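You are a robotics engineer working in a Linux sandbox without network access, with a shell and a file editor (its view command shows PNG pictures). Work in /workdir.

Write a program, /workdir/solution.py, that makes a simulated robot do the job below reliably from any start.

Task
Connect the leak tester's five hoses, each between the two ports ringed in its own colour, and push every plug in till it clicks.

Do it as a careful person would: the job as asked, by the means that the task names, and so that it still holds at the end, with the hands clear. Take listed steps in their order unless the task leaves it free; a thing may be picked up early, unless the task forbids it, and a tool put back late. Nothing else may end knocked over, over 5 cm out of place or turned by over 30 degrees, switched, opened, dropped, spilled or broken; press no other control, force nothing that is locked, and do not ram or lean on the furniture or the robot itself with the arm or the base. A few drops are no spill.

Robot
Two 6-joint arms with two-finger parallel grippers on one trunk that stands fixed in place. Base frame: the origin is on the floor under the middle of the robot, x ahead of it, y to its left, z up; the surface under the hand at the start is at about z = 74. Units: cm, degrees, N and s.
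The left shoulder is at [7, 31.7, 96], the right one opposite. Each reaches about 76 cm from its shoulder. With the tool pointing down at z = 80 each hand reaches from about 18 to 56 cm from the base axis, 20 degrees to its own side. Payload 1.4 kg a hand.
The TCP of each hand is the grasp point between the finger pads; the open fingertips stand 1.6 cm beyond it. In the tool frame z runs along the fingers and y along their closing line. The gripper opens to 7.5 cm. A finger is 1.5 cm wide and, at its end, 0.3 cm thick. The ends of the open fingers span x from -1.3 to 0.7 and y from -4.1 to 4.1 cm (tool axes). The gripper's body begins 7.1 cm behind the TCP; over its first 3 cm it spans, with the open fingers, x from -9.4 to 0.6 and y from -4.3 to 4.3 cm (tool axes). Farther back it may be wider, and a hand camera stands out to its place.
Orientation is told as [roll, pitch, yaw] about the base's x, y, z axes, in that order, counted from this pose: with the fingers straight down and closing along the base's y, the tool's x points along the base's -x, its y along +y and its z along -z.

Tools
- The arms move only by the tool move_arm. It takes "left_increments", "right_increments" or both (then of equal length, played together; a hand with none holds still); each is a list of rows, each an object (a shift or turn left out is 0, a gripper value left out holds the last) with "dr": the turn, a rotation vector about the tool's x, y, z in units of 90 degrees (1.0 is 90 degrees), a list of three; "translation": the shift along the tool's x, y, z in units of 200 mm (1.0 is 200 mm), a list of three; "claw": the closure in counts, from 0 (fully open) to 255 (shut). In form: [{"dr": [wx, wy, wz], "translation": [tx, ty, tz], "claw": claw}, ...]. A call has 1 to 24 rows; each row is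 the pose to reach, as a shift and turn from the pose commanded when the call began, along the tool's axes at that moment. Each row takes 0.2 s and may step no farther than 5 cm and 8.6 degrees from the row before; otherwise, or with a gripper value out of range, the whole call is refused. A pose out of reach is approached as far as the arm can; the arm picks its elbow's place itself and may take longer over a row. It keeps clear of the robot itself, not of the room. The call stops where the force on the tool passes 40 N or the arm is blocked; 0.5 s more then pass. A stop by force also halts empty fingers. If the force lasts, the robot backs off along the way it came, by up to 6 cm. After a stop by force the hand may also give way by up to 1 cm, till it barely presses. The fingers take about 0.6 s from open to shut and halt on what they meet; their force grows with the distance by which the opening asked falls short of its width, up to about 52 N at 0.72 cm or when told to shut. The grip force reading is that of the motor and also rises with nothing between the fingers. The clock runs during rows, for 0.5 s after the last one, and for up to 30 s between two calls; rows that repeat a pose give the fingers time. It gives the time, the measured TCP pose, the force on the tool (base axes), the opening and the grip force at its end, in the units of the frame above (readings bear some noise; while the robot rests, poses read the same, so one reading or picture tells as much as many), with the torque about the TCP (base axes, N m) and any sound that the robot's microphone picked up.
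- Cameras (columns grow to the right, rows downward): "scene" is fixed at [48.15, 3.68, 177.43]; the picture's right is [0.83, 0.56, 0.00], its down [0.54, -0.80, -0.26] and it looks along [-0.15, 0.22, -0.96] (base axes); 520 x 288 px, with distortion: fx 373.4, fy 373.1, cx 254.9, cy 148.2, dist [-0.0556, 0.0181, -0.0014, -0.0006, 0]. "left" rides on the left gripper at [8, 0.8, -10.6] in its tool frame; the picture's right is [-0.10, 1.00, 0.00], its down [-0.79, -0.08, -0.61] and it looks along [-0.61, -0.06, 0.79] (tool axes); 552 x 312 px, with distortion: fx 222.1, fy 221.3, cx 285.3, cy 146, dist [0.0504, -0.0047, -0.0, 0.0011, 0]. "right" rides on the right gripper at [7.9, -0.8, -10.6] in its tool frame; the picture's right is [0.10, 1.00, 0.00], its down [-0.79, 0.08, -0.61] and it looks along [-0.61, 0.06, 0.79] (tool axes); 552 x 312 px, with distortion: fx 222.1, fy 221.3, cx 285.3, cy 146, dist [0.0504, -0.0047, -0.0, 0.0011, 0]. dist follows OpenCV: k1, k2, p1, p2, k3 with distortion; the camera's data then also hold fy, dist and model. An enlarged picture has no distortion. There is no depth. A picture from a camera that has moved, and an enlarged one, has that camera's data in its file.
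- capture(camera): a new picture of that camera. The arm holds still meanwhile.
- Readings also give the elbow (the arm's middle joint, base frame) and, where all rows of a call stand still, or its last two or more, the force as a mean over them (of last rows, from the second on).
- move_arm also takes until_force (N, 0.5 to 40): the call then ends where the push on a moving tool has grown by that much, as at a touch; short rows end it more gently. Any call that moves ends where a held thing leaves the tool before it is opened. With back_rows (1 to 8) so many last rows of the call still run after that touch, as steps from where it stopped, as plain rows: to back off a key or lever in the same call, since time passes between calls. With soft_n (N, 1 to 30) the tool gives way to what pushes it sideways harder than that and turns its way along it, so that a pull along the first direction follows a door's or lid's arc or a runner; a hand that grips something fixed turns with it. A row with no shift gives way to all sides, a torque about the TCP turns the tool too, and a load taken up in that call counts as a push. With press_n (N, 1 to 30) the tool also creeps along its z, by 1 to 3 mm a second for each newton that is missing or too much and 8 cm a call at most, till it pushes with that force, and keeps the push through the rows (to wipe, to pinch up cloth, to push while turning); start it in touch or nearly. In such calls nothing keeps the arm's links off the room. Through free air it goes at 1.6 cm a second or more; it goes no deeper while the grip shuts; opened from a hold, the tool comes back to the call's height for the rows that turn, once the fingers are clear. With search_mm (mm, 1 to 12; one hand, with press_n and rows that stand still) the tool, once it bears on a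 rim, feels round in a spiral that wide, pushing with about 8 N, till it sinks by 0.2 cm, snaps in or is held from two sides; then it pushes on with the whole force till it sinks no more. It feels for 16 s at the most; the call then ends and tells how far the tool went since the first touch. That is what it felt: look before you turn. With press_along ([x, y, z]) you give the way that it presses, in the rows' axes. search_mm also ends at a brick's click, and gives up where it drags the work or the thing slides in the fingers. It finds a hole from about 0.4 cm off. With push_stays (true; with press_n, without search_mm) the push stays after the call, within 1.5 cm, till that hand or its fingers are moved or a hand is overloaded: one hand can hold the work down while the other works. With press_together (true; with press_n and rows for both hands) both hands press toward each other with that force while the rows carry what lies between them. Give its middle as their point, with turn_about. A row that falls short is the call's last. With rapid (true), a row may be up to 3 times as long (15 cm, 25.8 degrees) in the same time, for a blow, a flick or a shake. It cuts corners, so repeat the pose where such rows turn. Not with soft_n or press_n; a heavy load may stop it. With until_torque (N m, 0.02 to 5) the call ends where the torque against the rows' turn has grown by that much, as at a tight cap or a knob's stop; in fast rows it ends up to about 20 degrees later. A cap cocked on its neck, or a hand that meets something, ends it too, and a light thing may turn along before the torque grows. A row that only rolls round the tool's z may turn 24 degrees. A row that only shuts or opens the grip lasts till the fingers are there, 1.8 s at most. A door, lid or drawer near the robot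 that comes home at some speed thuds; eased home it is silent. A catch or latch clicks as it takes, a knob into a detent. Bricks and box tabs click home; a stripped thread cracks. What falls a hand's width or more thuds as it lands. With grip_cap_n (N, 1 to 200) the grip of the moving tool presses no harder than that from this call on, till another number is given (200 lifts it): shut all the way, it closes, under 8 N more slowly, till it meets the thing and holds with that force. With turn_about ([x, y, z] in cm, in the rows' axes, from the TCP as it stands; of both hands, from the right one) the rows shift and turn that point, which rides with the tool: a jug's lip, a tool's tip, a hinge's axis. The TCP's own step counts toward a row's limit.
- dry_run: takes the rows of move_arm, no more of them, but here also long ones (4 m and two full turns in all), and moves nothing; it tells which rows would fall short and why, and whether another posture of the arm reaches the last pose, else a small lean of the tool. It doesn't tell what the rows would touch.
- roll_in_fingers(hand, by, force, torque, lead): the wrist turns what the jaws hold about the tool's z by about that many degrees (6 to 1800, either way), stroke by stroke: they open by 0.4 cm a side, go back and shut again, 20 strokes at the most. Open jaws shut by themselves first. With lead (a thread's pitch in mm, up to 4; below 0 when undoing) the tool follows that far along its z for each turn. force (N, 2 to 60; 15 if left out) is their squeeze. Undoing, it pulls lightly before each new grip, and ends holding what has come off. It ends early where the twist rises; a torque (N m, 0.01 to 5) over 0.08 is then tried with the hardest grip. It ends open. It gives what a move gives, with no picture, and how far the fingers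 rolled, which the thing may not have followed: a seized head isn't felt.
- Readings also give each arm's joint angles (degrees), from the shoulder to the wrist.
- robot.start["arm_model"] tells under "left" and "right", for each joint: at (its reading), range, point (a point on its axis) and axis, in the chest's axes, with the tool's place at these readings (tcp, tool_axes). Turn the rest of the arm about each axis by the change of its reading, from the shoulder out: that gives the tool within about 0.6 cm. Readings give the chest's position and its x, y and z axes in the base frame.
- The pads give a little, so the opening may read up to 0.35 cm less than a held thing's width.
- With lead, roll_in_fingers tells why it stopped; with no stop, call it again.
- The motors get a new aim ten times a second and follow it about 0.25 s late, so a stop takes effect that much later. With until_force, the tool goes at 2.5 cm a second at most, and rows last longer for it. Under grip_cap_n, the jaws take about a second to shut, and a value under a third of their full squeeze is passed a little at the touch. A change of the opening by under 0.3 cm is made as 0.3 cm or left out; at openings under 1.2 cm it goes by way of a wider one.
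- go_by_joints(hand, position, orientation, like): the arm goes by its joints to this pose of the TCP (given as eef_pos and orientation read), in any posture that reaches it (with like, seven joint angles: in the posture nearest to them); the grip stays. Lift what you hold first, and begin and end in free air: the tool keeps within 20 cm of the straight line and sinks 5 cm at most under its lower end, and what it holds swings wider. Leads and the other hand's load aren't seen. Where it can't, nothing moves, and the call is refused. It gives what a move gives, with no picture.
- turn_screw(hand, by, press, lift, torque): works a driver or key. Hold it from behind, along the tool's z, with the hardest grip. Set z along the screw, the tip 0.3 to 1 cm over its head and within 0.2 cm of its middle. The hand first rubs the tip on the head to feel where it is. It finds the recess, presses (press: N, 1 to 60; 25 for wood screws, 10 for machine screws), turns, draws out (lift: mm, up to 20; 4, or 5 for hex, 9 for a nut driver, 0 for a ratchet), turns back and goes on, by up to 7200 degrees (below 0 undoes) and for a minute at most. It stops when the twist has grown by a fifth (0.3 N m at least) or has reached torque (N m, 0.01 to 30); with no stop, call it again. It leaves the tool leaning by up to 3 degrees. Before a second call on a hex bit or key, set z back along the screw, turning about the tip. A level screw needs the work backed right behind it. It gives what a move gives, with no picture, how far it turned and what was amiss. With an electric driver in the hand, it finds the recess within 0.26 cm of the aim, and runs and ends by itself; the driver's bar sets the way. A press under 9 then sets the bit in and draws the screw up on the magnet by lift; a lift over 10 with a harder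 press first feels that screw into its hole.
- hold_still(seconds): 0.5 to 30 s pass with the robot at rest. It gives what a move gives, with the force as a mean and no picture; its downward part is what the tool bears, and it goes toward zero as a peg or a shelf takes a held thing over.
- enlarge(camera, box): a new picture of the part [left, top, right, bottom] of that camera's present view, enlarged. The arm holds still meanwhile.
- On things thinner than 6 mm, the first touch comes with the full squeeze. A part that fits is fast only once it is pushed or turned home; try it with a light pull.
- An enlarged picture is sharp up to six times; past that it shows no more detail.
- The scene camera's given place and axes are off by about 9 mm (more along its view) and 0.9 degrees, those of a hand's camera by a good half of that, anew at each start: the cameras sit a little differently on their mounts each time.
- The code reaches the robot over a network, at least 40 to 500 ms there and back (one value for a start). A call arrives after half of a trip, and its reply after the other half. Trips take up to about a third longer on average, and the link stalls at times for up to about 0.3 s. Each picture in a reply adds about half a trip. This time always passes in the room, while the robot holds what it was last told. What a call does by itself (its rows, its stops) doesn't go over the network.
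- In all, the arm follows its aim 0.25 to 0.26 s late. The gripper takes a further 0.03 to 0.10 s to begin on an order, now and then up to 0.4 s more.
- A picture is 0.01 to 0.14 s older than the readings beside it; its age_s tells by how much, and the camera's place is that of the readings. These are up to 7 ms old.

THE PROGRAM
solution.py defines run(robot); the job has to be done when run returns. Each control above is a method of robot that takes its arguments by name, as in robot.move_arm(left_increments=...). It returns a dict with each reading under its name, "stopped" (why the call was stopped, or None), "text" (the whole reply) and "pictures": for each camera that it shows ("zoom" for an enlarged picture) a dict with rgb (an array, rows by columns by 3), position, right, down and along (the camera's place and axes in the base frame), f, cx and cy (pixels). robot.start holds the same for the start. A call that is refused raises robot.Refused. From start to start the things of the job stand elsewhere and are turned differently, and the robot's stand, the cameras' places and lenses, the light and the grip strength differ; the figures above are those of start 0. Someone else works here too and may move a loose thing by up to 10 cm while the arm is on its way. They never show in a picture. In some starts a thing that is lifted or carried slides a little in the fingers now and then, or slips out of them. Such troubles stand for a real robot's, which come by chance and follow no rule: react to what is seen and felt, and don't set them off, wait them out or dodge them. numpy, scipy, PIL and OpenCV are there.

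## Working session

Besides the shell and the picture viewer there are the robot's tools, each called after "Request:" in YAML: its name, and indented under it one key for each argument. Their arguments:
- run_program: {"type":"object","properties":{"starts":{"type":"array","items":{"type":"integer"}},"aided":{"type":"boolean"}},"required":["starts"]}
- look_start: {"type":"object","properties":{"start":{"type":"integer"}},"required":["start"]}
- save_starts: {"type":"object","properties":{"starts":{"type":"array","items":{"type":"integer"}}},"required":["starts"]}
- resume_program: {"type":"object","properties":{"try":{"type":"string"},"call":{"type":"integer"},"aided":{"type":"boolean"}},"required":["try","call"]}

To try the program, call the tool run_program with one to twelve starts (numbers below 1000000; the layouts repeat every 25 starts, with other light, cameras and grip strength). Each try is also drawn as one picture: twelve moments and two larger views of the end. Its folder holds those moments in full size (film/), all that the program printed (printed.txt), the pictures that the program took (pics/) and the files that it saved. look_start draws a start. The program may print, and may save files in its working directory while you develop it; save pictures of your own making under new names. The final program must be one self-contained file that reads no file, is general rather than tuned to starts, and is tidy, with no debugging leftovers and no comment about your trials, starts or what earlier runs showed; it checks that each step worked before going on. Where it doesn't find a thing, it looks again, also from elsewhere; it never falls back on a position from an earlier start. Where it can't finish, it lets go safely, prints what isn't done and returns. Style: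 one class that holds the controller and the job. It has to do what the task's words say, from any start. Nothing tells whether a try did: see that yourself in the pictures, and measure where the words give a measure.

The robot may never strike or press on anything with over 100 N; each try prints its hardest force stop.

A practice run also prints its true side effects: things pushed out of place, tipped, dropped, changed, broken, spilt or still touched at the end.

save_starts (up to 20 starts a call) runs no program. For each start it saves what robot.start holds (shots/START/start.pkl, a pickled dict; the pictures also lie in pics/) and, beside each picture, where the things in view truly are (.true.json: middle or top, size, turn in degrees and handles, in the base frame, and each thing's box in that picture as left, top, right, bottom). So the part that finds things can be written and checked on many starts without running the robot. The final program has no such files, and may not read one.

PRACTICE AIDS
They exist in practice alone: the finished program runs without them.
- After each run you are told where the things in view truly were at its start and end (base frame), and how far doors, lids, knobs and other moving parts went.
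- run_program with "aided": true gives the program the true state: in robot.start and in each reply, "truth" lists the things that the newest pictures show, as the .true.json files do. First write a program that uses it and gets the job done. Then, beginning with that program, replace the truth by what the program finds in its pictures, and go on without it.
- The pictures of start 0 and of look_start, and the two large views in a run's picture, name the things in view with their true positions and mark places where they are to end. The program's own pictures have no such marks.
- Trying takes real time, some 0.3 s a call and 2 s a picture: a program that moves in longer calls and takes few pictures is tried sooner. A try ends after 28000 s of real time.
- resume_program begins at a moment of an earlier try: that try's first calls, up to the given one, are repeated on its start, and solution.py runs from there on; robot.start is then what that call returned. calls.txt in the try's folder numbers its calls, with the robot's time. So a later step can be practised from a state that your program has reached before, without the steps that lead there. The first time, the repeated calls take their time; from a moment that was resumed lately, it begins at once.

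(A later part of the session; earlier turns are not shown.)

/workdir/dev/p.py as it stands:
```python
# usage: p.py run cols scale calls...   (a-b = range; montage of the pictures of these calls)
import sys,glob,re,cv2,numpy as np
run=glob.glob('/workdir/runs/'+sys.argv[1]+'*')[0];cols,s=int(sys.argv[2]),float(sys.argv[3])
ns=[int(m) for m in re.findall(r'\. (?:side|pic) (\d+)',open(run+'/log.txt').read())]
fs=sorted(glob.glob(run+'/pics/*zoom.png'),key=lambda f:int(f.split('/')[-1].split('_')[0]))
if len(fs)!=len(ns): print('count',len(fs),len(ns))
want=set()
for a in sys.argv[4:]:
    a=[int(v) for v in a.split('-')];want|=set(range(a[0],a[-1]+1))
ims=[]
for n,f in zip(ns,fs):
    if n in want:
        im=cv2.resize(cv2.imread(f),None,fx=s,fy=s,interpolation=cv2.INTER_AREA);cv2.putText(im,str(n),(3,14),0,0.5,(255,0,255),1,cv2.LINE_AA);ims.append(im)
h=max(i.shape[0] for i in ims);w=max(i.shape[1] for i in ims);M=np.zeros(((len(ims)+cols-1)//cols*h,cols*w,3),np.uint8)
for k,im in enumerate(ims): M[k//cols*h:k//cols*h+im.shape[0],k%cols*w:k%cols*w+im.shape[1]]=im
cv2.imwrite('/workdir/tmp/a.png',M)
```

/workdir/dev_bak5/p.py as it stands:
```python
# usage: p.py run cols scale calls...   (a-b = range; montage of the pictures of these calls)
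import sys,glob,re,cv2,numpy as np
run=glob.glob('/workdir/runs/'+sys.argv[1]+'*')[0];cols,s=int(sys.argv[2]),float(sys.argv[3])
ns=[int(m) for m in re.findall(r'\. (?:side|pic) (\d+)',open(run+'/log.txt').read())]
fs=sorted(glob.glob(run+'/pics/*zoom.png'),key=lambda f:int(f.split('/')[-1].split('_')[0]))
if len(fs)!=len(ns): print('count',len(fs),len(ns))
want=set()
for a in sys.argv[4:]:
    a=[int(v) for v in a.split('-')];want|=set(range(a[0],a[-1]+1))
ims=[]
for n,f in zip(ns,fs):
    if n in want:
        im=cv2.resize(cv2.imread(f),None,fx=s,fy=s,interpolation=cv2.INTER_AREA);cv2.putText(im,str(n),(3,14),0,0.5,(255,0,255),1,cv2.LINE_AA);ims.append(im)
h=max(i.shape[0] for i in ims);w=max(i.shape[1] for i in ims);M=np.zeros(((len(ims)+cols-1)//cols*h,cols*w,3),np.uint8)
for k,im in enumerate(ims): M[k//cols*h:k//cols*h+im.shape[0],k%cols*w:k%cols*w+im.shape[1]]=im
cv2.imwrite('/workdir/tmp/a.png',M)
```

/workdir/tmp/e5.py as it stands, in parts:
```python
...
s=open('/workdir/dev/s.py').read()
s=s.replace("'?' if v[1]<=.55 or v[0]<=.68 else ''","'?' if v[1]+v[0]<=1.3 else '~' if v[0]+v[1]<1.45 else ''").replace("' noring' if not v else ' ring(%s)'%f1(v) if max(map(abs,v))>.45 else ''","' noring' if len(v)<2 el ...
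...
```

View /workdir/tmp/a.png

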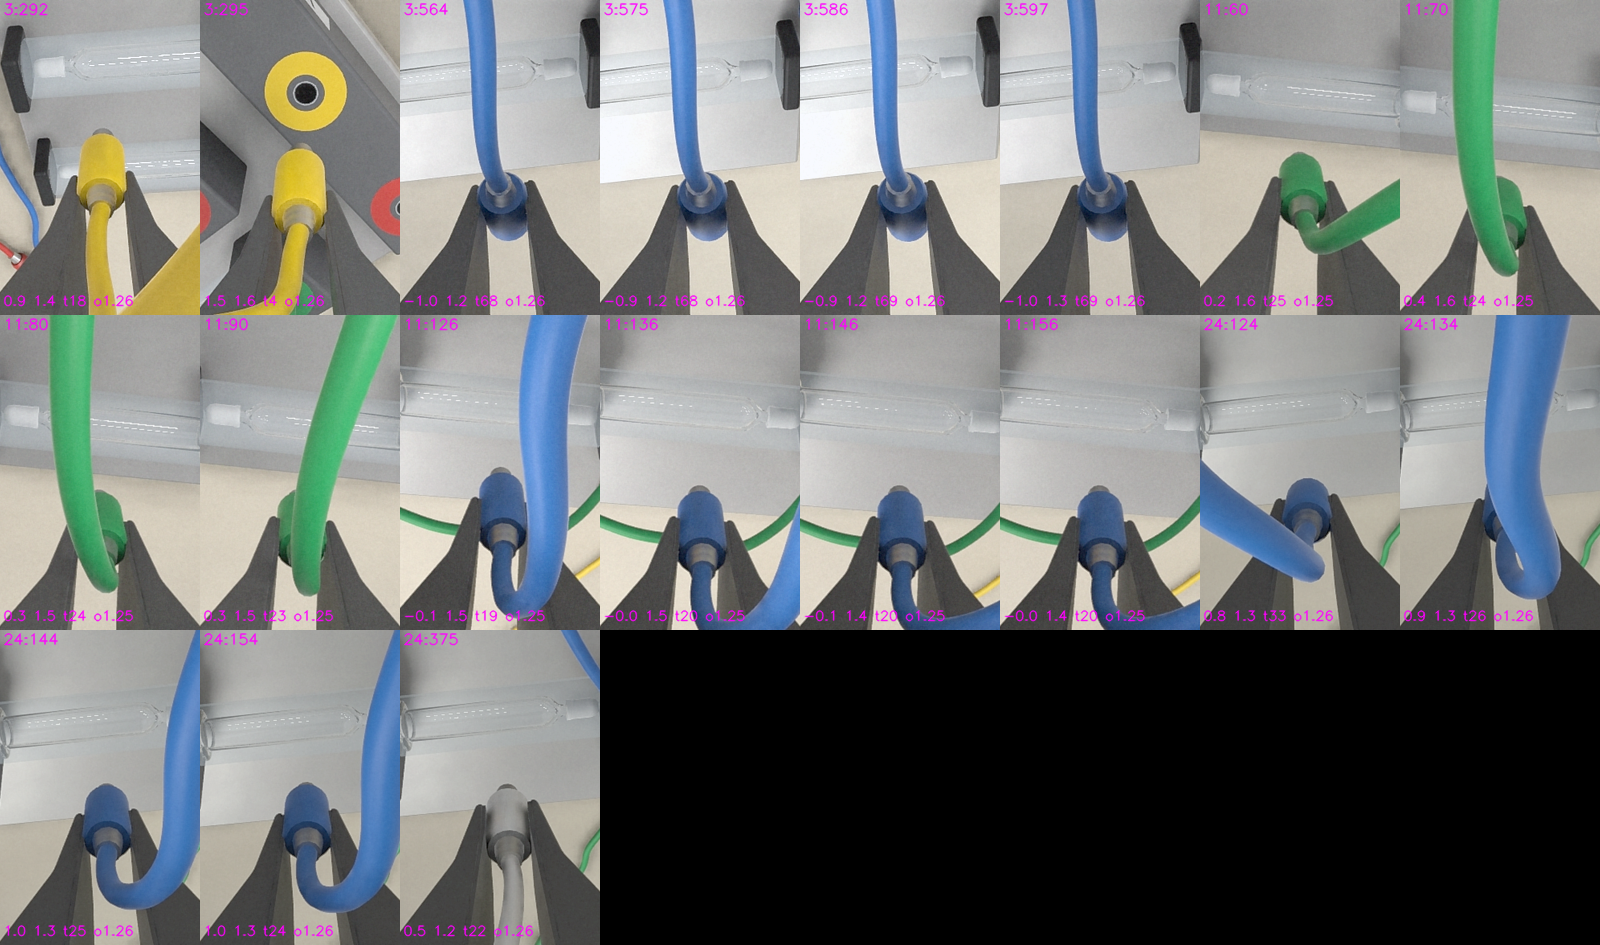

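```bash
cd /workdir; awk '/== mark 262/,/  \. 330 /' runs/031_start3/log.txt | grep -v '\. err\|\. pic\|\. side' | cut -c1-150 | sed -n 1,100p | grep -v '^  \. 2[678]'; grep -c side runs/031_start*/log.txt
```

```text
== mark 262 [(0, 2), (1, 1), (1, 4)]
measured yellow [30.63 -0.41 -3.29] [ 0.83  0.39 -0.39]
hover 1.5 [-0.15 -0.    0.  ] cost 1.005794802214635 lift 0
grasp at [-0.18 -0.22 -0.24] dz 0.28081050121446083 shift [-0.03  0.06  0.  ]
picked 1.26 [-2.15  0.    2.45] -52
pivot -1 38 14 1.4 short 0.01 dz 1.02
pivot -1 38 -17 1.4 short 0.08 dz 0.81
  . 290 t 428.2 w 932 pad [15.67  5.31  0.84] lag [ 0.3 -0.8  0.4] F [0.8, -0.7, 0.0] op 1.26 q [-18.  30. 108.  37. 104.  67.] 
  . 291 t 429.8 w 936 pad [15.74  4.34  8.43] lag [ 0.4 -0.1  0.2] F [0.1, 0.7, -2.1] op 1.26 q [-16.  21. 101.  52. 104.  69.] 
held yellow score 0.9 share 0.69 tip [-0.    0.03  5.12] lean [ 2.34 -0.84]
  . 293 t 433.5 w 944 pad [0.63 7.22 8.89] lag [0.7 0.2 0.6] F [0.9, 0.9, -0.3] op 1.26 q [-39.   7. 118.  53.  89.  12.] 
  . 294 t 434.4 w 946 pad [0.23 7.15 8.61] lag [0.9 0.1 0.5] F [0.2, 0.6, 0.5] op 1.26 q [-39.   8. 118.  54.  89.  12.] 
held yellow score 0.85 share 0.58 tip [-0.04  0.04  5.54] lean [ 8.12 -0.97]
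ring [ 0.11  0.17 -0.1 ] heading -125
  . 297 t 436.9 w 952 pad [0.57 7.33 4.83] lag [0.9 0.3 0.7] F [0.7, 1.4, -0.2] op 1.26 q [-39.  12. 122.  45.  89.  12.] 
  . 298 t 438.0 w 954 pad [0.17 7.21 4.42] lag [0.8 0.  0.4] F [-0.8, -0.1, 0.4] op 1.26 q [-39.  12. 123.  44.  89.  12.] 
  . 299 t 439.1 w 957 pad [0.29 7.3  4.62] lag [0.5 0.  0.3] F [-0.6, -0.1, -0.2] op 1.26 q [-39.  12. 123.  45.  90.  12.] 
  . 300 t 440.1 w 959 pad [0.35 7.24 4.63] lag [0.9 0.2 0.5] F [0.7, -0.1, 0.1] op 1.26 q [-39.  12. 123.  44.  90.  12.] 
  . 301 t 441.2 w 961 pad [0.15 7.24 4.52] lag [0.9 0.1 0.4] F [0.9, 1.5, -0.5] op 1.26 q [-39.  12. 123.  44.  90.  12.] 
aimed [-0.05 -0.02  0.49]
  . 302 t 442.6 w 964 pad [0.16 7.19 3.78] lag [0.9 0.1 0.7] F [0.0, -0.4, 0.7] op 1.26 q [-39.  13. 125.  42.  90.  12.] 
touch 0.3 [-0.02 -0.06 -0.25]
  . 303 t 443.9 w 966 pad [0.16 7.17 3.26] lag [0.9 0.1 0.6] F [0.1, -0.6, 1.1] op 1.26 q [-39.  14. 125.  41.  90.  12.] 
touch 0.8 [-0.03 -0.09 -0.77]
  . 304 t 445.2 w 968 pad [0.11 7.15 2.86] lag [0.9 0.2 0.8] F [0.2, 0.8, 4.7] op 1.26 q [-39.  14. 125.  40.  90.  12.] 
push 7 [-0.1  -0.12 -1.16] False [0.2, 0.8, 4.7]
  . 305 t 446.6 w 972 pad [0.13 7.15 2.83] lag [1.2 0.3 1.9] F [0.3, -1.5, 12.3] op 1.26 q [-39.  15. 125.  41.  90.  12.] 
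push 14 [-0.1  -0.12 -1.2 ] False [0.3, -1.5, 12.3]
  . 306 t 447.9 w 974 pad [0.13 7.13 2.82] lag [1.7 0.6 2.5] F [1.1, 1.8, 18.9] op 1.26 q [-39.  14. 126.  40.  90.  12.] 
push 21 [-0.06 -0.12 -1.21] False [1.1, 1.8, 18.9]
  . 307 t 449.2 w 976 pad [0.13 7.14 2.79] lag [2.  0.8 3.3] F [0.4, 0.3, 26.7] op 1.26 q [-39.  15. 125.  41.  90.  12.] 
push 27 [-0.1  -0.13 -1.24] False [0.4, 0.3, 26.7]
  . 308 t 450.4 w 978 pad [-0.06  6.97  2.64] lag [2.2 0.9 3.6] F [0.7, 1.1, 28.7] op 1.26 q [-39.  15. 126.  40.  90.  12.] 
push 33 [-0.31 -0.29 -1.39] False [0.7, 1.1, 28.7]
  . 309 t 452.1 w 981 pad [0.19 7.26 2.95] lag [ 0.4 -0.1  0.1] F [0.0, -0.6, -0.6] op 1.26 q [-39.  14. 125.  40.  90.  12.] 
  . 310 t 453.6 w 985 pad [0.16 7.09 8.65] lag [ 0.4 -0.1 -0.1] F [0.6, 1.0, -1.0] op 1.26 q [-39.   7. 119.  53.  90.  12.] 
held yellow score 0.7 share 0.67 tip [0.18 0.03 5.19] lean [ 9.37 -1.06]
ring [ 0.17  0.08 -0.06] heading -125
  . 313 t 456.3 w 991 pad [0.05 6.89 4.83] lag [0.6 0.1 0.3] F [0.8, 0.9, 0.0] op 1.26 q [-38.   5. 131.  37.  91.  13.] 
  . 314 t 457.3 w 993 pad [-0.03  6.81  4.54] lag [0.8 0.2 0.6] F [0.1, 0.0, 0.5] op 1.26 q [-38.   5. 131.  37.  91.  13.] 
  . 315 t 458.6 w 995 pad [0.08 6.89 4.82] lag [ 0.4 -0.2  0. ] F [-0.1, 0.2, -0.5] op 1.26 q [-38.   5. 131.  37.  91.  13.] 
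  . 316 t 459.9 w 997 pad [0.02 6.83 4.63] lag [ 0.6 -0.   0.4] F [-0.3, -0.4, -0.7] op 1.26 q [-38.   5. 131.  37.  91.  13.] 
  . 317 t 460.8 w 998 pad [0.01 6.86 4.63] lag [ 0.6 -0.   0.4] F [-0.2, -0.4, 0.7] op 1.26 q [-38.   5. 131.  37.  91.  13.] 
  . 318 t 461.6 w 999 pad [0.01 6.86 4.63] lag [0.6 0.  0.4] F [-0.2, -0.4, -0.6] op 1.26 q [-38.   5. 131.  37.  91.  13.] 
aimed [-0.06 -0.05  0.48]
  . 319 t 463.1 w 1001 pad [0.02 6.87 3.8 ] lag [0.9 0.2 0.7] F [-0.3, -0.4, 1.6] op 1.26 q [-38.   6. 132.  35.  91.  13.] 
touch 0.3 [-0.05 -0.05 -0.35]
  . 320 t 464.4 w 1003 pad [-0.04  6.9   3.27] lag [0.9 0.2 0.7] F [-0.4, 1.0, 1.4] op 1.26 q [-38.   7. 132.  34.  91.  13.] 
touch 0.8 [-0.11  0.   -0.88]
  . 321 t 465.6 w 1006 pad [-0.4   6.6   2.94] lag [1.2 0.4 0.7] F [0.0, 0.3, 4.8] op 1.26 q [-38.   7. 133.  33.  91.  13.] 
push 7 [-0.54 -0.29 -1.21] False [0.0, 0.3, 4.8]
  . 322 t 467.1 w 1008 pad [-0.32  6.53  2.87] lag [2.  0.9 1.9] F [-0.1, -0.5, 15.0] op 1.26 q [-38.   8. 133.  34.  91.  13.] 
push 14 [-0.5  -0.39 -1.28] False [-0.1, -0.5, 15.0]
  . 323 t 468.6 w 1010 pad [-0.44  6.57  2.86] lag [3.  1.7 2.4] F [0.7, 0.7, 21.7] op 1.26 q [-38.   8. 133.  33.  91.  13.] 
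push 21 [-0.6  -0.33 -1.29] False [0.7, 0.7, 21.7]
  . 324 t 470.1 w 1012 pad [-0.62  6.37  2.7 ] lag [3.6 2.1 2.8] F [-0.1, 0.6, 26.0] op 1.26 q [-38.   8. 134.  33.  91.  13.] 
push 27 [-0.82 -0.53 -1.45] False [-0.1, 0.6, 26.0]
  . 325 t 471.9 w 1014 pad [-0.27  6.55  2.96] lag [ 0.  -0.4  0.2] F [-0.1, 0.2, 0.9] op 1.26 q [-38.   7. 133.  33.  91.  13.] 
  . 326 t 473.4 w 1017 pad [-0.22  6.91  8.61] lag [ 0.4 -0.1 -0.1] F [0.3, 0.3, -0.3] op 1.26 q [-38.  -0. 126.  46.  91.  13.] 
held yellow score 0.83 share 0.67 tip [0.02 0.03 5.43] lean [ 8.14 -0.53]
ring [ 0.16  0.14 -0.07] heading -125
  . 329 t 476.1 w 1023 pad [-0.12  6.68  4.62] lag [0.6 0.2 0.5] F [0.4, 0.5, 0.0] op 1.26 q [-38.   6. 130.  39.  91.  13.] 
  . 330 t 477.4 w 1025 pad [-0.02  6.87  4.88] lag [ 0.6 -0.1  0.1] F [0.6, -0.3, -0.8] op 1.26 q [-38.   6. 130.  39.  91.  13.] 
runs/031_start11/log.txt:48
runs/031_start14/log.txt:117
runs/031_start16/log.txt:178
runs/031_start2/log.txt:91
runs/031_start20/log.txt:163
runs/031_start24/log.txt:151
runs/031_start3/log.txt:138
runs/031_start9/log.txt:37
```

```bash
cd /workdir; python3 dev/p.py 031_start3 4 0.7 82-84 97-103 112-118 156-162 176-182; ls dev/old; grep -il "friction\|drag" dev/old/* | head
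```

```text
e1.py
e10.py
e11.py
e12.py
e13.py
e2.py
e3.py
e4.py
e5.py
e6.py
e7.py
e8.py
e9.py
kin.py
lib0.py
lib1.py
lib2.py
mk.sh
rings.py
t1.py
t10.py
t11.py
t12.py
t2.py
t3.py
t4.py
t5.py
t6.py
t7.py
t8.py
t9.py
```

View /workdir/tmp/a.png

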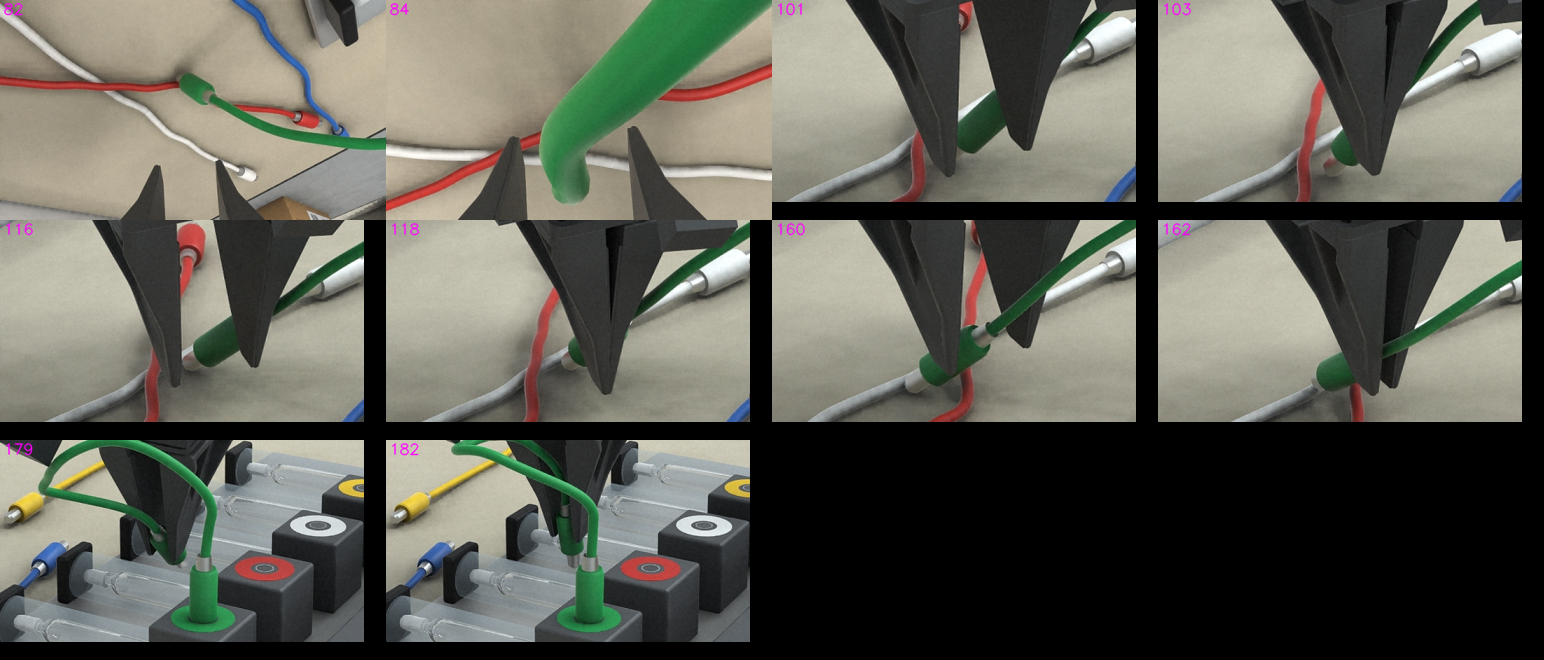

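```bash
cd /workdir; for s in 16 9 2 3 14 11 24 20; do grep -B6 'was missed' runs/031_start$s/log.txt | grep -v '\. err\|\. side\|\. pic' | grep -B2 missed | grep -v '^--\|TROUBLE' | cut -c1-130; done; head -30 dev/old/e5.py; for i in 3 4 6 7 8 9 10 11 12 13; do echo e$i; grep -m2 '^#\|"""' dev/old/e$i.py; done
```

```text
grasp at [0.02 0.03 0.17] dz -0.17560640622481571 shift [-0.84 -0.42  0.  ]
  . 1193 t 1564.3 w 4201 pad [19.   -4.21  2.66] lag [ 0.5 -0.   0.3] F [0.3, -0.5, 0.2] op 0.0 q [ -6.  24. 111.  48.  99. 111.] 
grasp at [ 0.   -0.06  0.08] dz -0.074706278476242 shift [0.17 0.37 0.  ]
  . 102 t 150.3 w 339 pad [29.27 13.48 -2.49] lag [-0.3  0.2 -0.5] F [-0.3, -0.2, -0.6] op 0.0 q [-21.  70.  40.  61.  78. -43.] 
grasp at [ 0.04 -0.04 -0.08] dz 0.07143582040001206 shift [0.11 0.17 0.  ]
  . 117 t 174.3 w 387 pad [30.54 11.92 -3.33] lag [-0.2  0.1  0.1] F [0.1, -0.8, 0.7] op 0.0 q [-19.  79.  26.  70.  78. -50.] 
grasp at [-0.29  0.06 -0.58] dz 0.6389710150420029 shift [0.07 0.18 0.  ]
  . 161 t 241.8 w 545 pad [30.69 13.79 -2.22] lag [-0.2  0.1 -0.4] F [0.6, -0.4, 0.0] op 0.63 q [-21.  77.  27.  67.  79. -39.] 
grasp at [-0.2   0.09 -0.1 ] dz 0.1998118675193581 shift [-0.83 -1.19 -0.09]
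  . 88 t 130.2 w 270 pad [29.76 10.79 -2.5 ] lag [0.2 0.3 0.7] F [-1.3, -1.2, 0.3] op 0.0 q [-24.  70.  45.  43.  60. -53.] 
grasp at [ 0.24 -0.2   0.24] dz -0.33195546835440837 shift [0.05 0.09 0.  ]
  . 105 t 158.0 w 328 pad [31.42  9.78 -2.77] lag [0.  0.4 0.6] F [0.4, 0.4, 0.4] op 0.0 q [-22.  81.  23.  54.  62. -43.] 
grasp at [-0.02  0.01  0.07] dz -0.04749007580493014 shift [-0.22  0.48  0.  ]
  . 404 t 616.8 w 1469 pad [29.23 15.15 -2.96] lag [0.1 0.1 0.7] F [-1.8, -0.6, -0.1] op 0.0 q [-23.  69.  48.  34.  89.   4.] 
grasp at [ 0.08  0.05 -0.6 ] dz 0.5581937139088922 shift [-0.02  0.13  0.  ]
  . 339 t 547.7 w 1203 pad [31.85 -9.59 -3.39] lag [-1.  -0.1 -0.2] F [2.3, -0.8, -0.7] op 0.0 q [ -7.  75.  32.  55.  87. -13.] 
def run(robot):
    x = Z(robot, 'left', [0, 0.23, -0.02, 2.11, -2.06, 2.11]); x.watch = ['blue plug', 'leak tester']
    try:
        R = lean(-90, 25)
        G = np.array([50.6 - .95, 28.9 - 0.1, 74.7]); g = np.array([-0.3, 0, 1.0])
        tcp = G - R @ g
        x.to(tcp + [0, 0, 4], R, claw=160)
        x.servo(tcp + [0, 0, 1], R, step=1)
        x.by([0, 0, -2], step=.25, until_force=3)
        x.grip(0, hold=3, grip_cap_n=10)
        x.to(tcp + [0, 0, 7], R, step=1.5)
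        L = 2.3
        face = on(20.1, -14, 77.0)
        def at(th, t, off=(0, 0, 0), **kw):
            R = lean(180, t); a = lean(180, th)[:, 2]
            return x.servo(face + [.4 * np.cos(np.radians(th)), 0, 0] + off - L * a - R @ g, R, **kw)
        at(45, -20, (2, 0, 4), n=1)
        at(45, -20, (.5, 0, 0), step=1)
        x.zoom([200, 70, 380, 170]); x.side(face + [0, 0, 2], 45)
        x.grip(0, hold=2, grip_cap_n=2)
        for th, t in [(45, -20), (35, -18), (25, -16), (15, -14), (5, -12), (0, -12)]:
            at(th, t, n=2, keep=True, F=(-2.5, 0, 0), step=.4)
            x.side(face + [0, 0, 2], 45)
        x.grip(0, hold=2, grip_cap_n=200)
        at(0, -12, (1, 0, 1), n=1)
        at(0, -12, (1, 0, 6), n=1)
        x.zoom([200, 70, 380, 170])
        r = x.side(face + [0, 0, 8], 45)
        p, R = x.true(); c, a = x.plug(r, 'blue', p)
        tip, a = R.T @ (c + 2.3 * a - p), R.T @ a
e3
e4
e6
e7
e8
e9
e10
e11
e12
e13
```

```bash
cd /workdir; cat > tmp/t21.py <<'E'
# pushes, one line each
import sys,re,glob
num=lambda s:[float(x) for x in re.findall(r'-?\d+\.?\d*(?:e-?\d+)?',re.sub(r'np\.float\d+','',s))]
for a in sys.argv[2:]:
    st,r=a.split(':'); lo,hi=[int(x) for x in r.split('-')]; n=0; print('##',a,end='')
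    for l in open(glob.glob('/workdir/runs/%s_start%s/log.txt'%(sys.argv[1],st))[0]):
        m=re.match(r'  \. (\d+)',l)
        if m: n=int(m[1]); last=l; continue
        if not lo<=n<=hi: continue
        w=l.split(); v=num(l)
        if w[0]=='held' and w[1]!='back': h='m%.2f tip %.2f %.2f %.2f φ%.0f,%.0f'%(v[0]+v[1],*v[2:7])
        if w[0]=='ring': print('\n%d'%n,h,'ring',*v,end=' |')
        if w[0]=='aimed': print(' a%.2f,%.2f'%tuple(v[:2]),end='')
        if w[0]=='touch': print(' t%.2f'%v[3],end='')
        if w[0]=='push': print(' %d:%.1f,%.1f,%.2f%s'%(*v[:4],'*' if 'True' in l else ''),end='')
    print()
E
python3 tmp/t21.py 031 20:168-322 2:135-274 11:366-469; python3 dev/p.py 031_start20 4 0.7 204-206 218-222 310-322
```

```text
## 20:168-322
206 m1.88 tip 0.14 -0.05 3.89 φ17,1 ring 0.48 -0.08 -0.1 -180.0 | a-0.08,0.03 t-0.01 7:0.0,-0.1,-0.09 14:-0.1,-0.2,-0.13 21:-0.2,-0.1,-0.28 27:-0.5,-0.1,-0.71 33:-0.8,-0.1,-1.01
222 m1.95 tip 0.12 -0.04 3.94 φ17,0 ring 0.51 -0.01 -0.15 -180.0 | a0.16,-0.09 t0.04 7:0.1,-0.3,-0.02 14:-0.0,-0.3,-0.12 21:-0.2,-0.3,-0.28 27:-0.5,-0.1,-0.69 33:-0.7,-0.1,-0.92
238 m1.91 tip 0.13 -0.05 3.92 φ17,1 ring 0.5 -0.07 -0.05 -180.0 | a0.00,0.04 t0.04 7:0.1,-0.2,-0.04 14:-0.0,-0.2,-0.15 21:-0.2,-0.3,-0.29 27:-0.5,-0.0,-0.72 33:-0.8,-0.2,-0.98
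253 m1.88 tip 0.12 -0.04 3.97 φ17,0 ring 0.49 -0.04 -0.09 -165.0 | a-0.01,0.09 t0.06 7:-0.0,-0.2,0.01 14:-0.1,-0.2,-0.09 21:-0.2,-0.1,-0.24 27:-0.6,-0.0,-0.62 33:-0.8,-0.0,-0.93
266 m1.90 tip 0.13 -0.05 3.94 φ17,1 ring 0.48 -0.03 -0.1 -165.0 | a0.00,0.01 t0.13 7:-0.1,0.0,0.14 14:-0.2,-0.1,-0.05 21:-0.4,-0.0,-0.19 27:-0.9,0.1,-0.73
280 m1.94 tip 0.12 -0.04 3.97 φ17,0 ring 0.54 0.06 -0.1 165.0 | a0.04,0.04 t0.09 7:-0.1,0.1,0.01 14:-0.1,0.1,-0.09 21:-0.3,0.1,-0.22 27:-0.8,0.2,-0.71
290 m1.94 tip 0.14 -0.04 3.93 φ17,0 ring 0.52 -0.1 -0.08 165.0 | a0.04,-0.04 t0.09 7:0.2,-0.0,0.06 14:0.1,-0.1,-0.07 21:-0.0,-0.0,-0.23 27:-0.5,0.1,-0.68
302 m1.88 tip 0.16 -0.05 3.89 φ17,1 ring 0.53 -0.08 -0.11 -180.0 | a0.04,0.08 t0.14 7:-0.1,-0.1,0.08 14:-0.1,-0.1,0.01 21:-0.3,-0.0,-0.11
311 m1.89 tip 0.14 -0.05 3.93 φ17,0 ring 0.48 -0.07 -0.09 -180.0 | a0.01,-0.00 t-0.13 7:-0.2,-0.0,-0.38 14:-0.3,-0.0,-0.78 21:-0.5,0.1,-1.39*
## 2:135-274
165 m1.90 tip -0.13 0.01 3.81 φ14,-0 ring 0.24 -0.0 -0.12 -180.0 | a-0.04,-0.06 t-0.08 7:0.1,-0.2,-0.11 14:0.0,-0.2,-0.17 21:-0.1,-0.1,-0.23
179 m1.90 tip -0.10 0.01 3.76 φ14,-0 ring 0.23 -0.03 -0.12 -180.0 | a0.01,0.05 t0.05 7:0.1,-0.1,0.03 14:0.0,-0.1,-0.04 21:-0.0,-0.1,-0.10
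191 m1.87 tip -0.08 0.01 3.71 φ14,-0 ring 0.28 -0.01 -0.1 -180.0 | a0.11,-0.08 t0.06 7:0.1,-0.3,0.03 14:0.1,-0.1,-0.03 21:0.0,-0.2,-0.12
205 m1.93 tip -0.09 0.00 3.74 φ14,0 ring 0.24 0.05 -0.1 -165.0 | a0.05,-0.01 t-0.04 7:0.1,0.1,-0.08 14:0.1,0.0,-0.11 21:-0.1,-0.1,-0.16
216 m1.92 tip -0.08 0.01 3.73 φ14,-0 ring 0.23 0.02 -0.1 -165.0 | a-0.01,-0.09 t0.05 7:-0.1,-0.2,-0.00 14:-0.1,-0.1,-0.08 21:-0.2,-0.2,-0.14
230 m1.92 tip -0.09 0.01 3.73 φ14,-0 ring 0.31 0.08 -0.12 165.0 | a-0.07,-0.04 t0.06 7:0.0,-0.2,-0.01 14:-0.0,-0.1,-0.02 21:-0.1,-0.1,-0.12
243 m1.88 tip -0.07 0.01 3.70 φ14,-0 ring 0.25 -0.07 -0.12 165.0 | a-0.06,-0.05 t0.04 7:-0.2,0.1,0.04 14:-0.3,-0.0,-0.04 21:-0.4,0.1,-0.17 27:-0.9,0.0,-0.51
253 m1.91 tip -0.08 0.01 3.72 φ14,-0 ring 0.28 -0.0 -0.12 -180.0 | a-0.08,-0.02 t-0.00 7:0.1,-0.2,-0.03 14:0.0,-0.2,-0.11 21:-0.1,-0.2,-0.21
263 m1.91 tip -0.10 0.01 3.75 φ14,-0 ring 0.21 -0.04 -0.1 -180.0 | a0.06,-0.03 t-0.15 7:-0.2,0.0,-0.40 14:-0.2,0.0,-0.75 21:-0.3,0.1,-1.32*
## 11:366-469
380 m1.76 tip -0.18 0.01 3.73 φ9,1 ring 0.46 0.01 -0.18 -180.0 | a0.03,-0.02 t-0.14 7:-0.2,0.1,-0.21 14:-0.3,0.0,-0.34 21:-0.3,-0.1,-0.55 27:-0.6,0.1,-0.77 33:-0.7,0.1,-1.29
395 m1.77 tip -0.12 0.01 3.60 φ9,1 ring 0.43 0.07 -0.14 -180.0 | a0.13,-0.10 t0.12 7:0.1,-0.1,0.07 14:0.1,-0.1,0.00 21:0.0,-0.1,-0.20 27:-0.1,-0.1,-0.38 33:-0.4,-0.0,-0.94
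411 m1.89 tip -0.05 0.00 3.45 φ8,1 ring 0.45 0.06 -0.17 -180.0 | a0.18,-0.09 t0.24 7:0.2,-0.1,0.16 14:0.2,-0.1,0.05 21:0.2,-0.1,-0.07 27:0.0,-0.0,-0.29 33:-0.3,-0.0,-0.82
427 m1.88 tip -0.04 0.00 3.42 φ8,1 ring 0.46 0.3 -0.15 -165.0 | a0.02,0.05 t0.13 7:-0.1,0.2,0.05 14:-0.2,-0.0,-0.08 21:-0.1,0.2,-0.22 27:-0.2,-0.0,-0.35 33:-0.5,0.2,-0.80
440 m1.85 tip -0.04 0.00 3.41 φ8,1 ring 0.42 0.08 -0.13 -165.0 | a-0.00,0.08 t0.14 7:0.0,0.1,0.03 14:-0.0,0.0,-0.10 21:-0.1,0.1,-0.25 27:-0.2,0.2,-0.48 33:-0.5,0.1,-0.96
457 m1.85 tip -0.12 0.02 3.58 φ9,1 ring 0.44 -0.03 -0.15 165.0 | a-0.05,-0.01 t-0.09 7:-0.1,0.1,-0.36 14:-0.2,0.1,-0.80 21:-0.3,0.1,-1.49*
```

View /workdir/tmp/a.png

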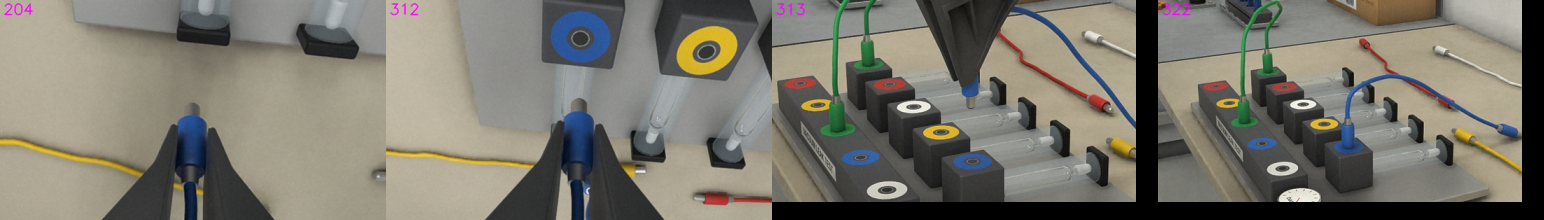

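```bash
cd /workdir; grep -n "search_mm\|press_n" dev/old/*.py dev/x*.py dev_bak5/*.py | cut -c1-220; grep -l -i "search_mm" runs/*/calls.txt | head -20; ls runs | tr '\n' ' '
```

```text
dev/old/e5.py:38:        r = x.go(hold=2, press_n=20, search_mm=5, press_along=list(x.cR.T @ -UP)); say(r['text'].split('\n')[-4:])
002_start1 004_start2 005_start13 005_start2 005_start8 006_start2 007_start2 008_start2 009_start2 010_start2 011_start2 012_start2 013_start2 014_start2 015_start2 016_start2 017_start24 018_start2 019_start2 020_start2 021_start2 022_start13 022_start2 023_start14 023_start2 024_start24 024_start8 025_start11 025_start14 025_start16 025_start20 025_start22 025_start24 025_start3 025_start9 026_start2 027_start2 028_start10 028_start2 028_start24 028_start3 029_start11 029_start14 029_start16 029_start2 029_start20 029_start24 029_start3 029_start9 030_start11 030_start14 030_start16 030_start2 030_start20 030_start24 030_start3 030_start9 031_start11 031_start14 031_start16 031_start2 031_start20 031_start24 031_start3 031_start9 
```

```bash
cd /workdir; sed -n 30,60p dev/old/e5.py; for r in 004 005 006 007 008 009 010 011 012 013 014 015 016 018 019; do grep -il "spiral\|first touch\|felt" runs/${r}_*/* 2>/dev/null; done; grep -ih -B3 -A3 "spiral\|first touch\|felt" runs/00*/*.txt runs/01*/*.txt | cut -c1-400 | head -40; head -5 runs/031_start2/calls.txt | cut -c1-200
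```

```text
        tip, a = R.T @ (c + 2.3 * a - p), R.T @ a
        say('in hand', tip, a)
        phi = np.degrees(np.arctan2(a[0], a[2]))
        R = lean(180, -phi); P = port(1, 0)
        x.servo(P + [0, 0, 3] - R @ tip, R, n=1)
        x.servo(P + [0, 0, .5] - R @ tip, R, step=1)
        x.zoom([200, 70, 380, 170]); x.side(P + [0, 0, 2], 45)
        x.go(hold=1)
        r = x.go(hold=2, press_n=20, search_mm=5, press_along=list(x.cR.T @ -UP)); say(r['text'].split('\n')[-4:])
        x.zoom([200, 70, 380, 170]); x.side(P + [0, 0, 2], 45)
        x.go(hold=1)
        x.cap('scene')
    finally: x.save()
runs/005_start2/log.pkl
runs/010_start2/log.pkl
runs/010_start2/log.txt
runs/019_start2/log.pkl
    41 [([56.6, 27.1, 76.1], 53), ([33.4, 21.0, 82.2], 2), ([35.2, 33.7, 76.8], 0)]
    42 [([56.6, 27.1, 76.1], 53), ([33.4, 21.0, 82.2], 2), ([35.2, 33.7, 76.8], 0)]
43 go clk 47.0 true [31.41 20.15 83.86] lag [-0.35  0.12 -0.54] F [0.2, 0.3, -0.8] op 1.27 58.2 q [ 25.  -4. 145.  11. 104.  20.] None []
44 go clk 64.7 true [31.69 19.7  83.32] lag [-0.12 -0.35 -0.97] F [-0.3, -0.7, 8.3] op 1.27 57.9 q [ 27.  -7. 151.   0. 106.  22.] None ['the left tool went since the first touch: [0.05, -0.22, -0.13]']
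["left joints allow a turn about the tool's z of: [150.0, -100.0]", 'the left tool went since the first touch: [0.05, -0.22, -0.13]', 'chest position: [-0.02, -0.01, 96.0]', 'chest axes: [[1.0, 0.0, 0.0001], [0.0, 1.0, 0.0001], [-0.0001, -0.0001, 1.0]]']
    45 [([56.6, 27.1, 76.1], 53), ([34.0, 20.6, 81.9], 6), ([35.2, 33.7, 76.8], 0)]
    46 [([56.6, 27.1, 76.1], 53), ([34.0, 20.6, 81.9], 6), ([35.2, 33.7, 76.8], 0)]
47 go clk 66.5 true [31.69 19.67 83.32] lag [-0.12 -0.38 -0.97] F [1.2, 0.2, 6.2] op 1.27 57.6 q [ 27.  -7. 151.   0. 106.  22.] None []
1 0.8 s go_by_joints
2 3.6 s move_arm
3 4.5 s go_by_joints
4 8.8 s move_arm
5 9.8 s go_by_joints
```

```bash
cd /workdir; for s in 2 3 14 20 16; do echo -n "$s: "; grep -h '^pivot -1\|\. side\|^== mark' runs/031_start$s/log.txt | awk '/^pivot/{printf "%s/%s ", $7,$9; p=1} /side/{if(p){printf "@%s ", $3; p=0}} /mark/{printf "| "}' | cut -c1-900; echo; done
```

```text
2: | | 0.06/-0.13 @97 0.08/0.01 @99 | | 0.08/-0.3 @293 0.25/-0.04 @295 | | -0.06/0.04 @387 0.25/-0.21 @389 0.08/0.15 @399 0.05/0.11 @401 | | | 0.02/0.19 @529 0.07/-0.1 @531 | | 0.06/-0.01 @663 0.33/-0.29 @665 0.13/0.09 @673 -0.04/0.08 @675 | 

3: | | | | | | | 0.17/-0.14 @182 0.15/-0.15 @184 | | 0.01/1.02 @287 0.08/0.81 @289 | 0.39/0.71 @430 0.45/0.46 0.18/0.4 @433 -0.79/1.03 @442 -0.6/0.88 @444 -0.27/0.9 @453 -0.27/0.9 @455 -0.83/0.94 @464 -0.72/0.92 @466 -0.59/1.0 @480 -0.6/0.99 @482 -0.41/0.92 @491 -0.4/0.9 @493 | 0.47/0.5 0.41/0.44 0.38/0.44 @559 -1.28/0.33 @561 0.33/0.26 @570 0.3/0.23 @572 0.04/0.27 @581 -0.5/0.11 @583 -0.42/0.61 @592 -0.29/0.55 @594 | -0.02/0.27 @629 -0.6/0.32 @631 0.36/0.06 @640 0.34/0.07 @642 -0.54/0.59 @651 -0.3/0.58 @653 0.09/0.15 @662 -0.04/0.16 @664 | -0.19/0.71 @698 -0.5/0.71 @700 -0.17/0.31 @709 -0.1/0.33 @711 -0.65/0.65 @720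 -0.54/0.57 @722 -0.41/0.49 @731 -0.25/0.45 @733 | | -0.03/0.11 @820 -0.29/0.33 @822 | 0.84/0.08 0.51/0.22 -0.08/0.22 @862 -0.2/0.22 @864 | | 

14: | | | | 0.31/-0.49 @131 0.35/-0.16 @133 | | 0.46/-0.54 0.29/-0.37 @215 0.32/0.04 @217 | | 0.34/0.61 @342 0.32/0.62 @344 0.49/0.45 0.35/0.5 @353 0.29/0.39 @355 0.06/0.52 @364 0.07/0.55 @366 -0.0/0.52 @374 0.01/0.52 @376 | | | | 0.35/0.41 @472 0.01/-0.48 @474 0.18/0.2 @483 0.17/0.2 @485 -0.68/0.45 @493 -0.61/0.45 @495 -0.38/0.51 @503 -0.38/0.51 @505 | 0.82/0.31 0.53/0.46 0.16/0.29 @550 -0.09/-0.36 @552 0.01/0.38 @560 -0.03/0.41 @562 -0.18/0.49 @570 -0.18/0.49 @572 -0.02/0.38 @580 -0.04/0.38 @582 | | | | 0.64/0.35 0.66/-0.02 0.2/0.18 @663 -0.28/-0.15 @665 0.23/0.74 @707 0.41/0.74 0.26/0.73 @710 -0.16/0.23 @750 -0.16/0.25 @752 -0.19/0.22 @760 -0.19/0.22 @762 | 

20: | | 0.59/-0.18 0.45/-0.19 0.25/0.02 @129 -0.04/0.08 @131 | | | 0.27/-0.11 @364 0.45/0.0 0.24/-0.05 @367 | | 0.01/0.13 @465 0.22/-0.18 @467 | | | | | 0.45/0.19 0.09/0.27 @615 -0.22/-0.16 @617 -0.2/-0.05 @625 -0.2/-0.05 @627 -0.21/-0.14 @635 -0.2/-0.1 @637 -0.28/-0.15 @645 -0.18/-0.14 @647 | 0.25/0.34 @677 0.12/-0.28 @679 0.08/0.08 @687 0.06/0.05 @689 0.08/-0.06 @697 0.05/-0.05 @699 0.04/-0.03 @707 0.01/0.07 @709 | 0.14/0.19 @738 0.46/0.01 0.23/0.04 @741 0.08/-0.13 @749 0.0/0.07 @751 -0.59/0.19 @764 -0.51/0.2 @766 -0.04/-0.07 @774 -0.07/0.02 @776 -0.09/-0.08 @784 -0.07/-0.05 @786 0.03/-0.33 @794 -0.1/0.02 @796 -0.41/0.22 @854 -0.43/0.22 @856 -0.45/-0.01 @864 -0.34/0.07 @866 -0.03/-0.03 @875 -0.06/0.05 @877 -0.66/0.24 @885 -0.52/0.22 @887 | 0.19/0.38 @921 0.01/-0.26 @923 | 0.29/0.25 @1062 -0.1/-0.25 @1064 -0.06/0.01 @1090 -0.08/0.06 @1092 -0.08/-0.01 @1105 -0.09/0.04 @1107 -0.09/-0.05 @1133

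16: | | 0.2/-0.07 @92 0.13/-0.12 @94 | | | | -0.65/1.22 @279 -0.64/1.14 @281 -0.69/1.33 @291 -0.71/1.22 @293 -0.59/1.27 @303 -0.63/1.15 @305 -0.6/1.21 @315 -0.65/1.14 @317 | 0.0/0.15 @350 0.29/-0.29 @352 0.13/0.22 @360 0.09/0.23 @362 | | -0.11/-0.14 @461 -0.01/-0.06 @463 | | 0.11/-0.0 @549 0.32/0.04 @551 | | -0.7/1.33 @673 -1.14/1.29 @675 0.26/0.86 @684 -0.06/0.95 @686 -0.84/1.13 @695 -0.97/1.16 @697 -0.64/1.21 @706 -0.93/1.18 @708 | -0.09/1.47 @738 0.39/1.41 @740 0.44/1.08 -0.15/1.06 @750 -0.2/1.06 @752 -1.41/1.46 @822 -1.17/1.32 @824 | 0.05/-0.05 @929 0.18/-0.19 @931 -0.27/0.12 @939 -0.28/0.13 @941 -0.47/0.07 @949 -0.48/0.08 @951 -0.48/0.04 @959 -0.49/0.04 @961 | | -0.03/-0.02 @1018 0.15/-0.19 @1020 0.2/0.01 @1028 0.17/0.02 @1030 0.19/0.03 @1038 0.14/0.04 @1040 0.15/-0.05 @1048 0.12/-0.04 @1050 | | | | 0.05/0.09 @1283 0.09/-0.11 @1285 | 
```

```bash
cd /workdir; python3 dev/p.py 031_start16 4 0.7 90-94 276-281 670-675 735-740; cp tmp/a.png tmp/b.png; python3 dev/p.py 031_start14 4 0.7 339-344 128-133;  cp tmp/a.png tmp/c.png; python3 dev/p.py 031_start3 4 0.7 284-289; python3 -c "
import cv2,numpy as np
ims=[cv2.imread('tmp/%s.png'%n) for n in 'bca'];w=max(i.shape[1] for i in ims)
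cv2.imwrite('tmp/a.png',np.vstack([np.pad(i,((0,0),(0,w-i.shape[1]),(0,0))) for i in ims]))"
```

```text
(no output)
```

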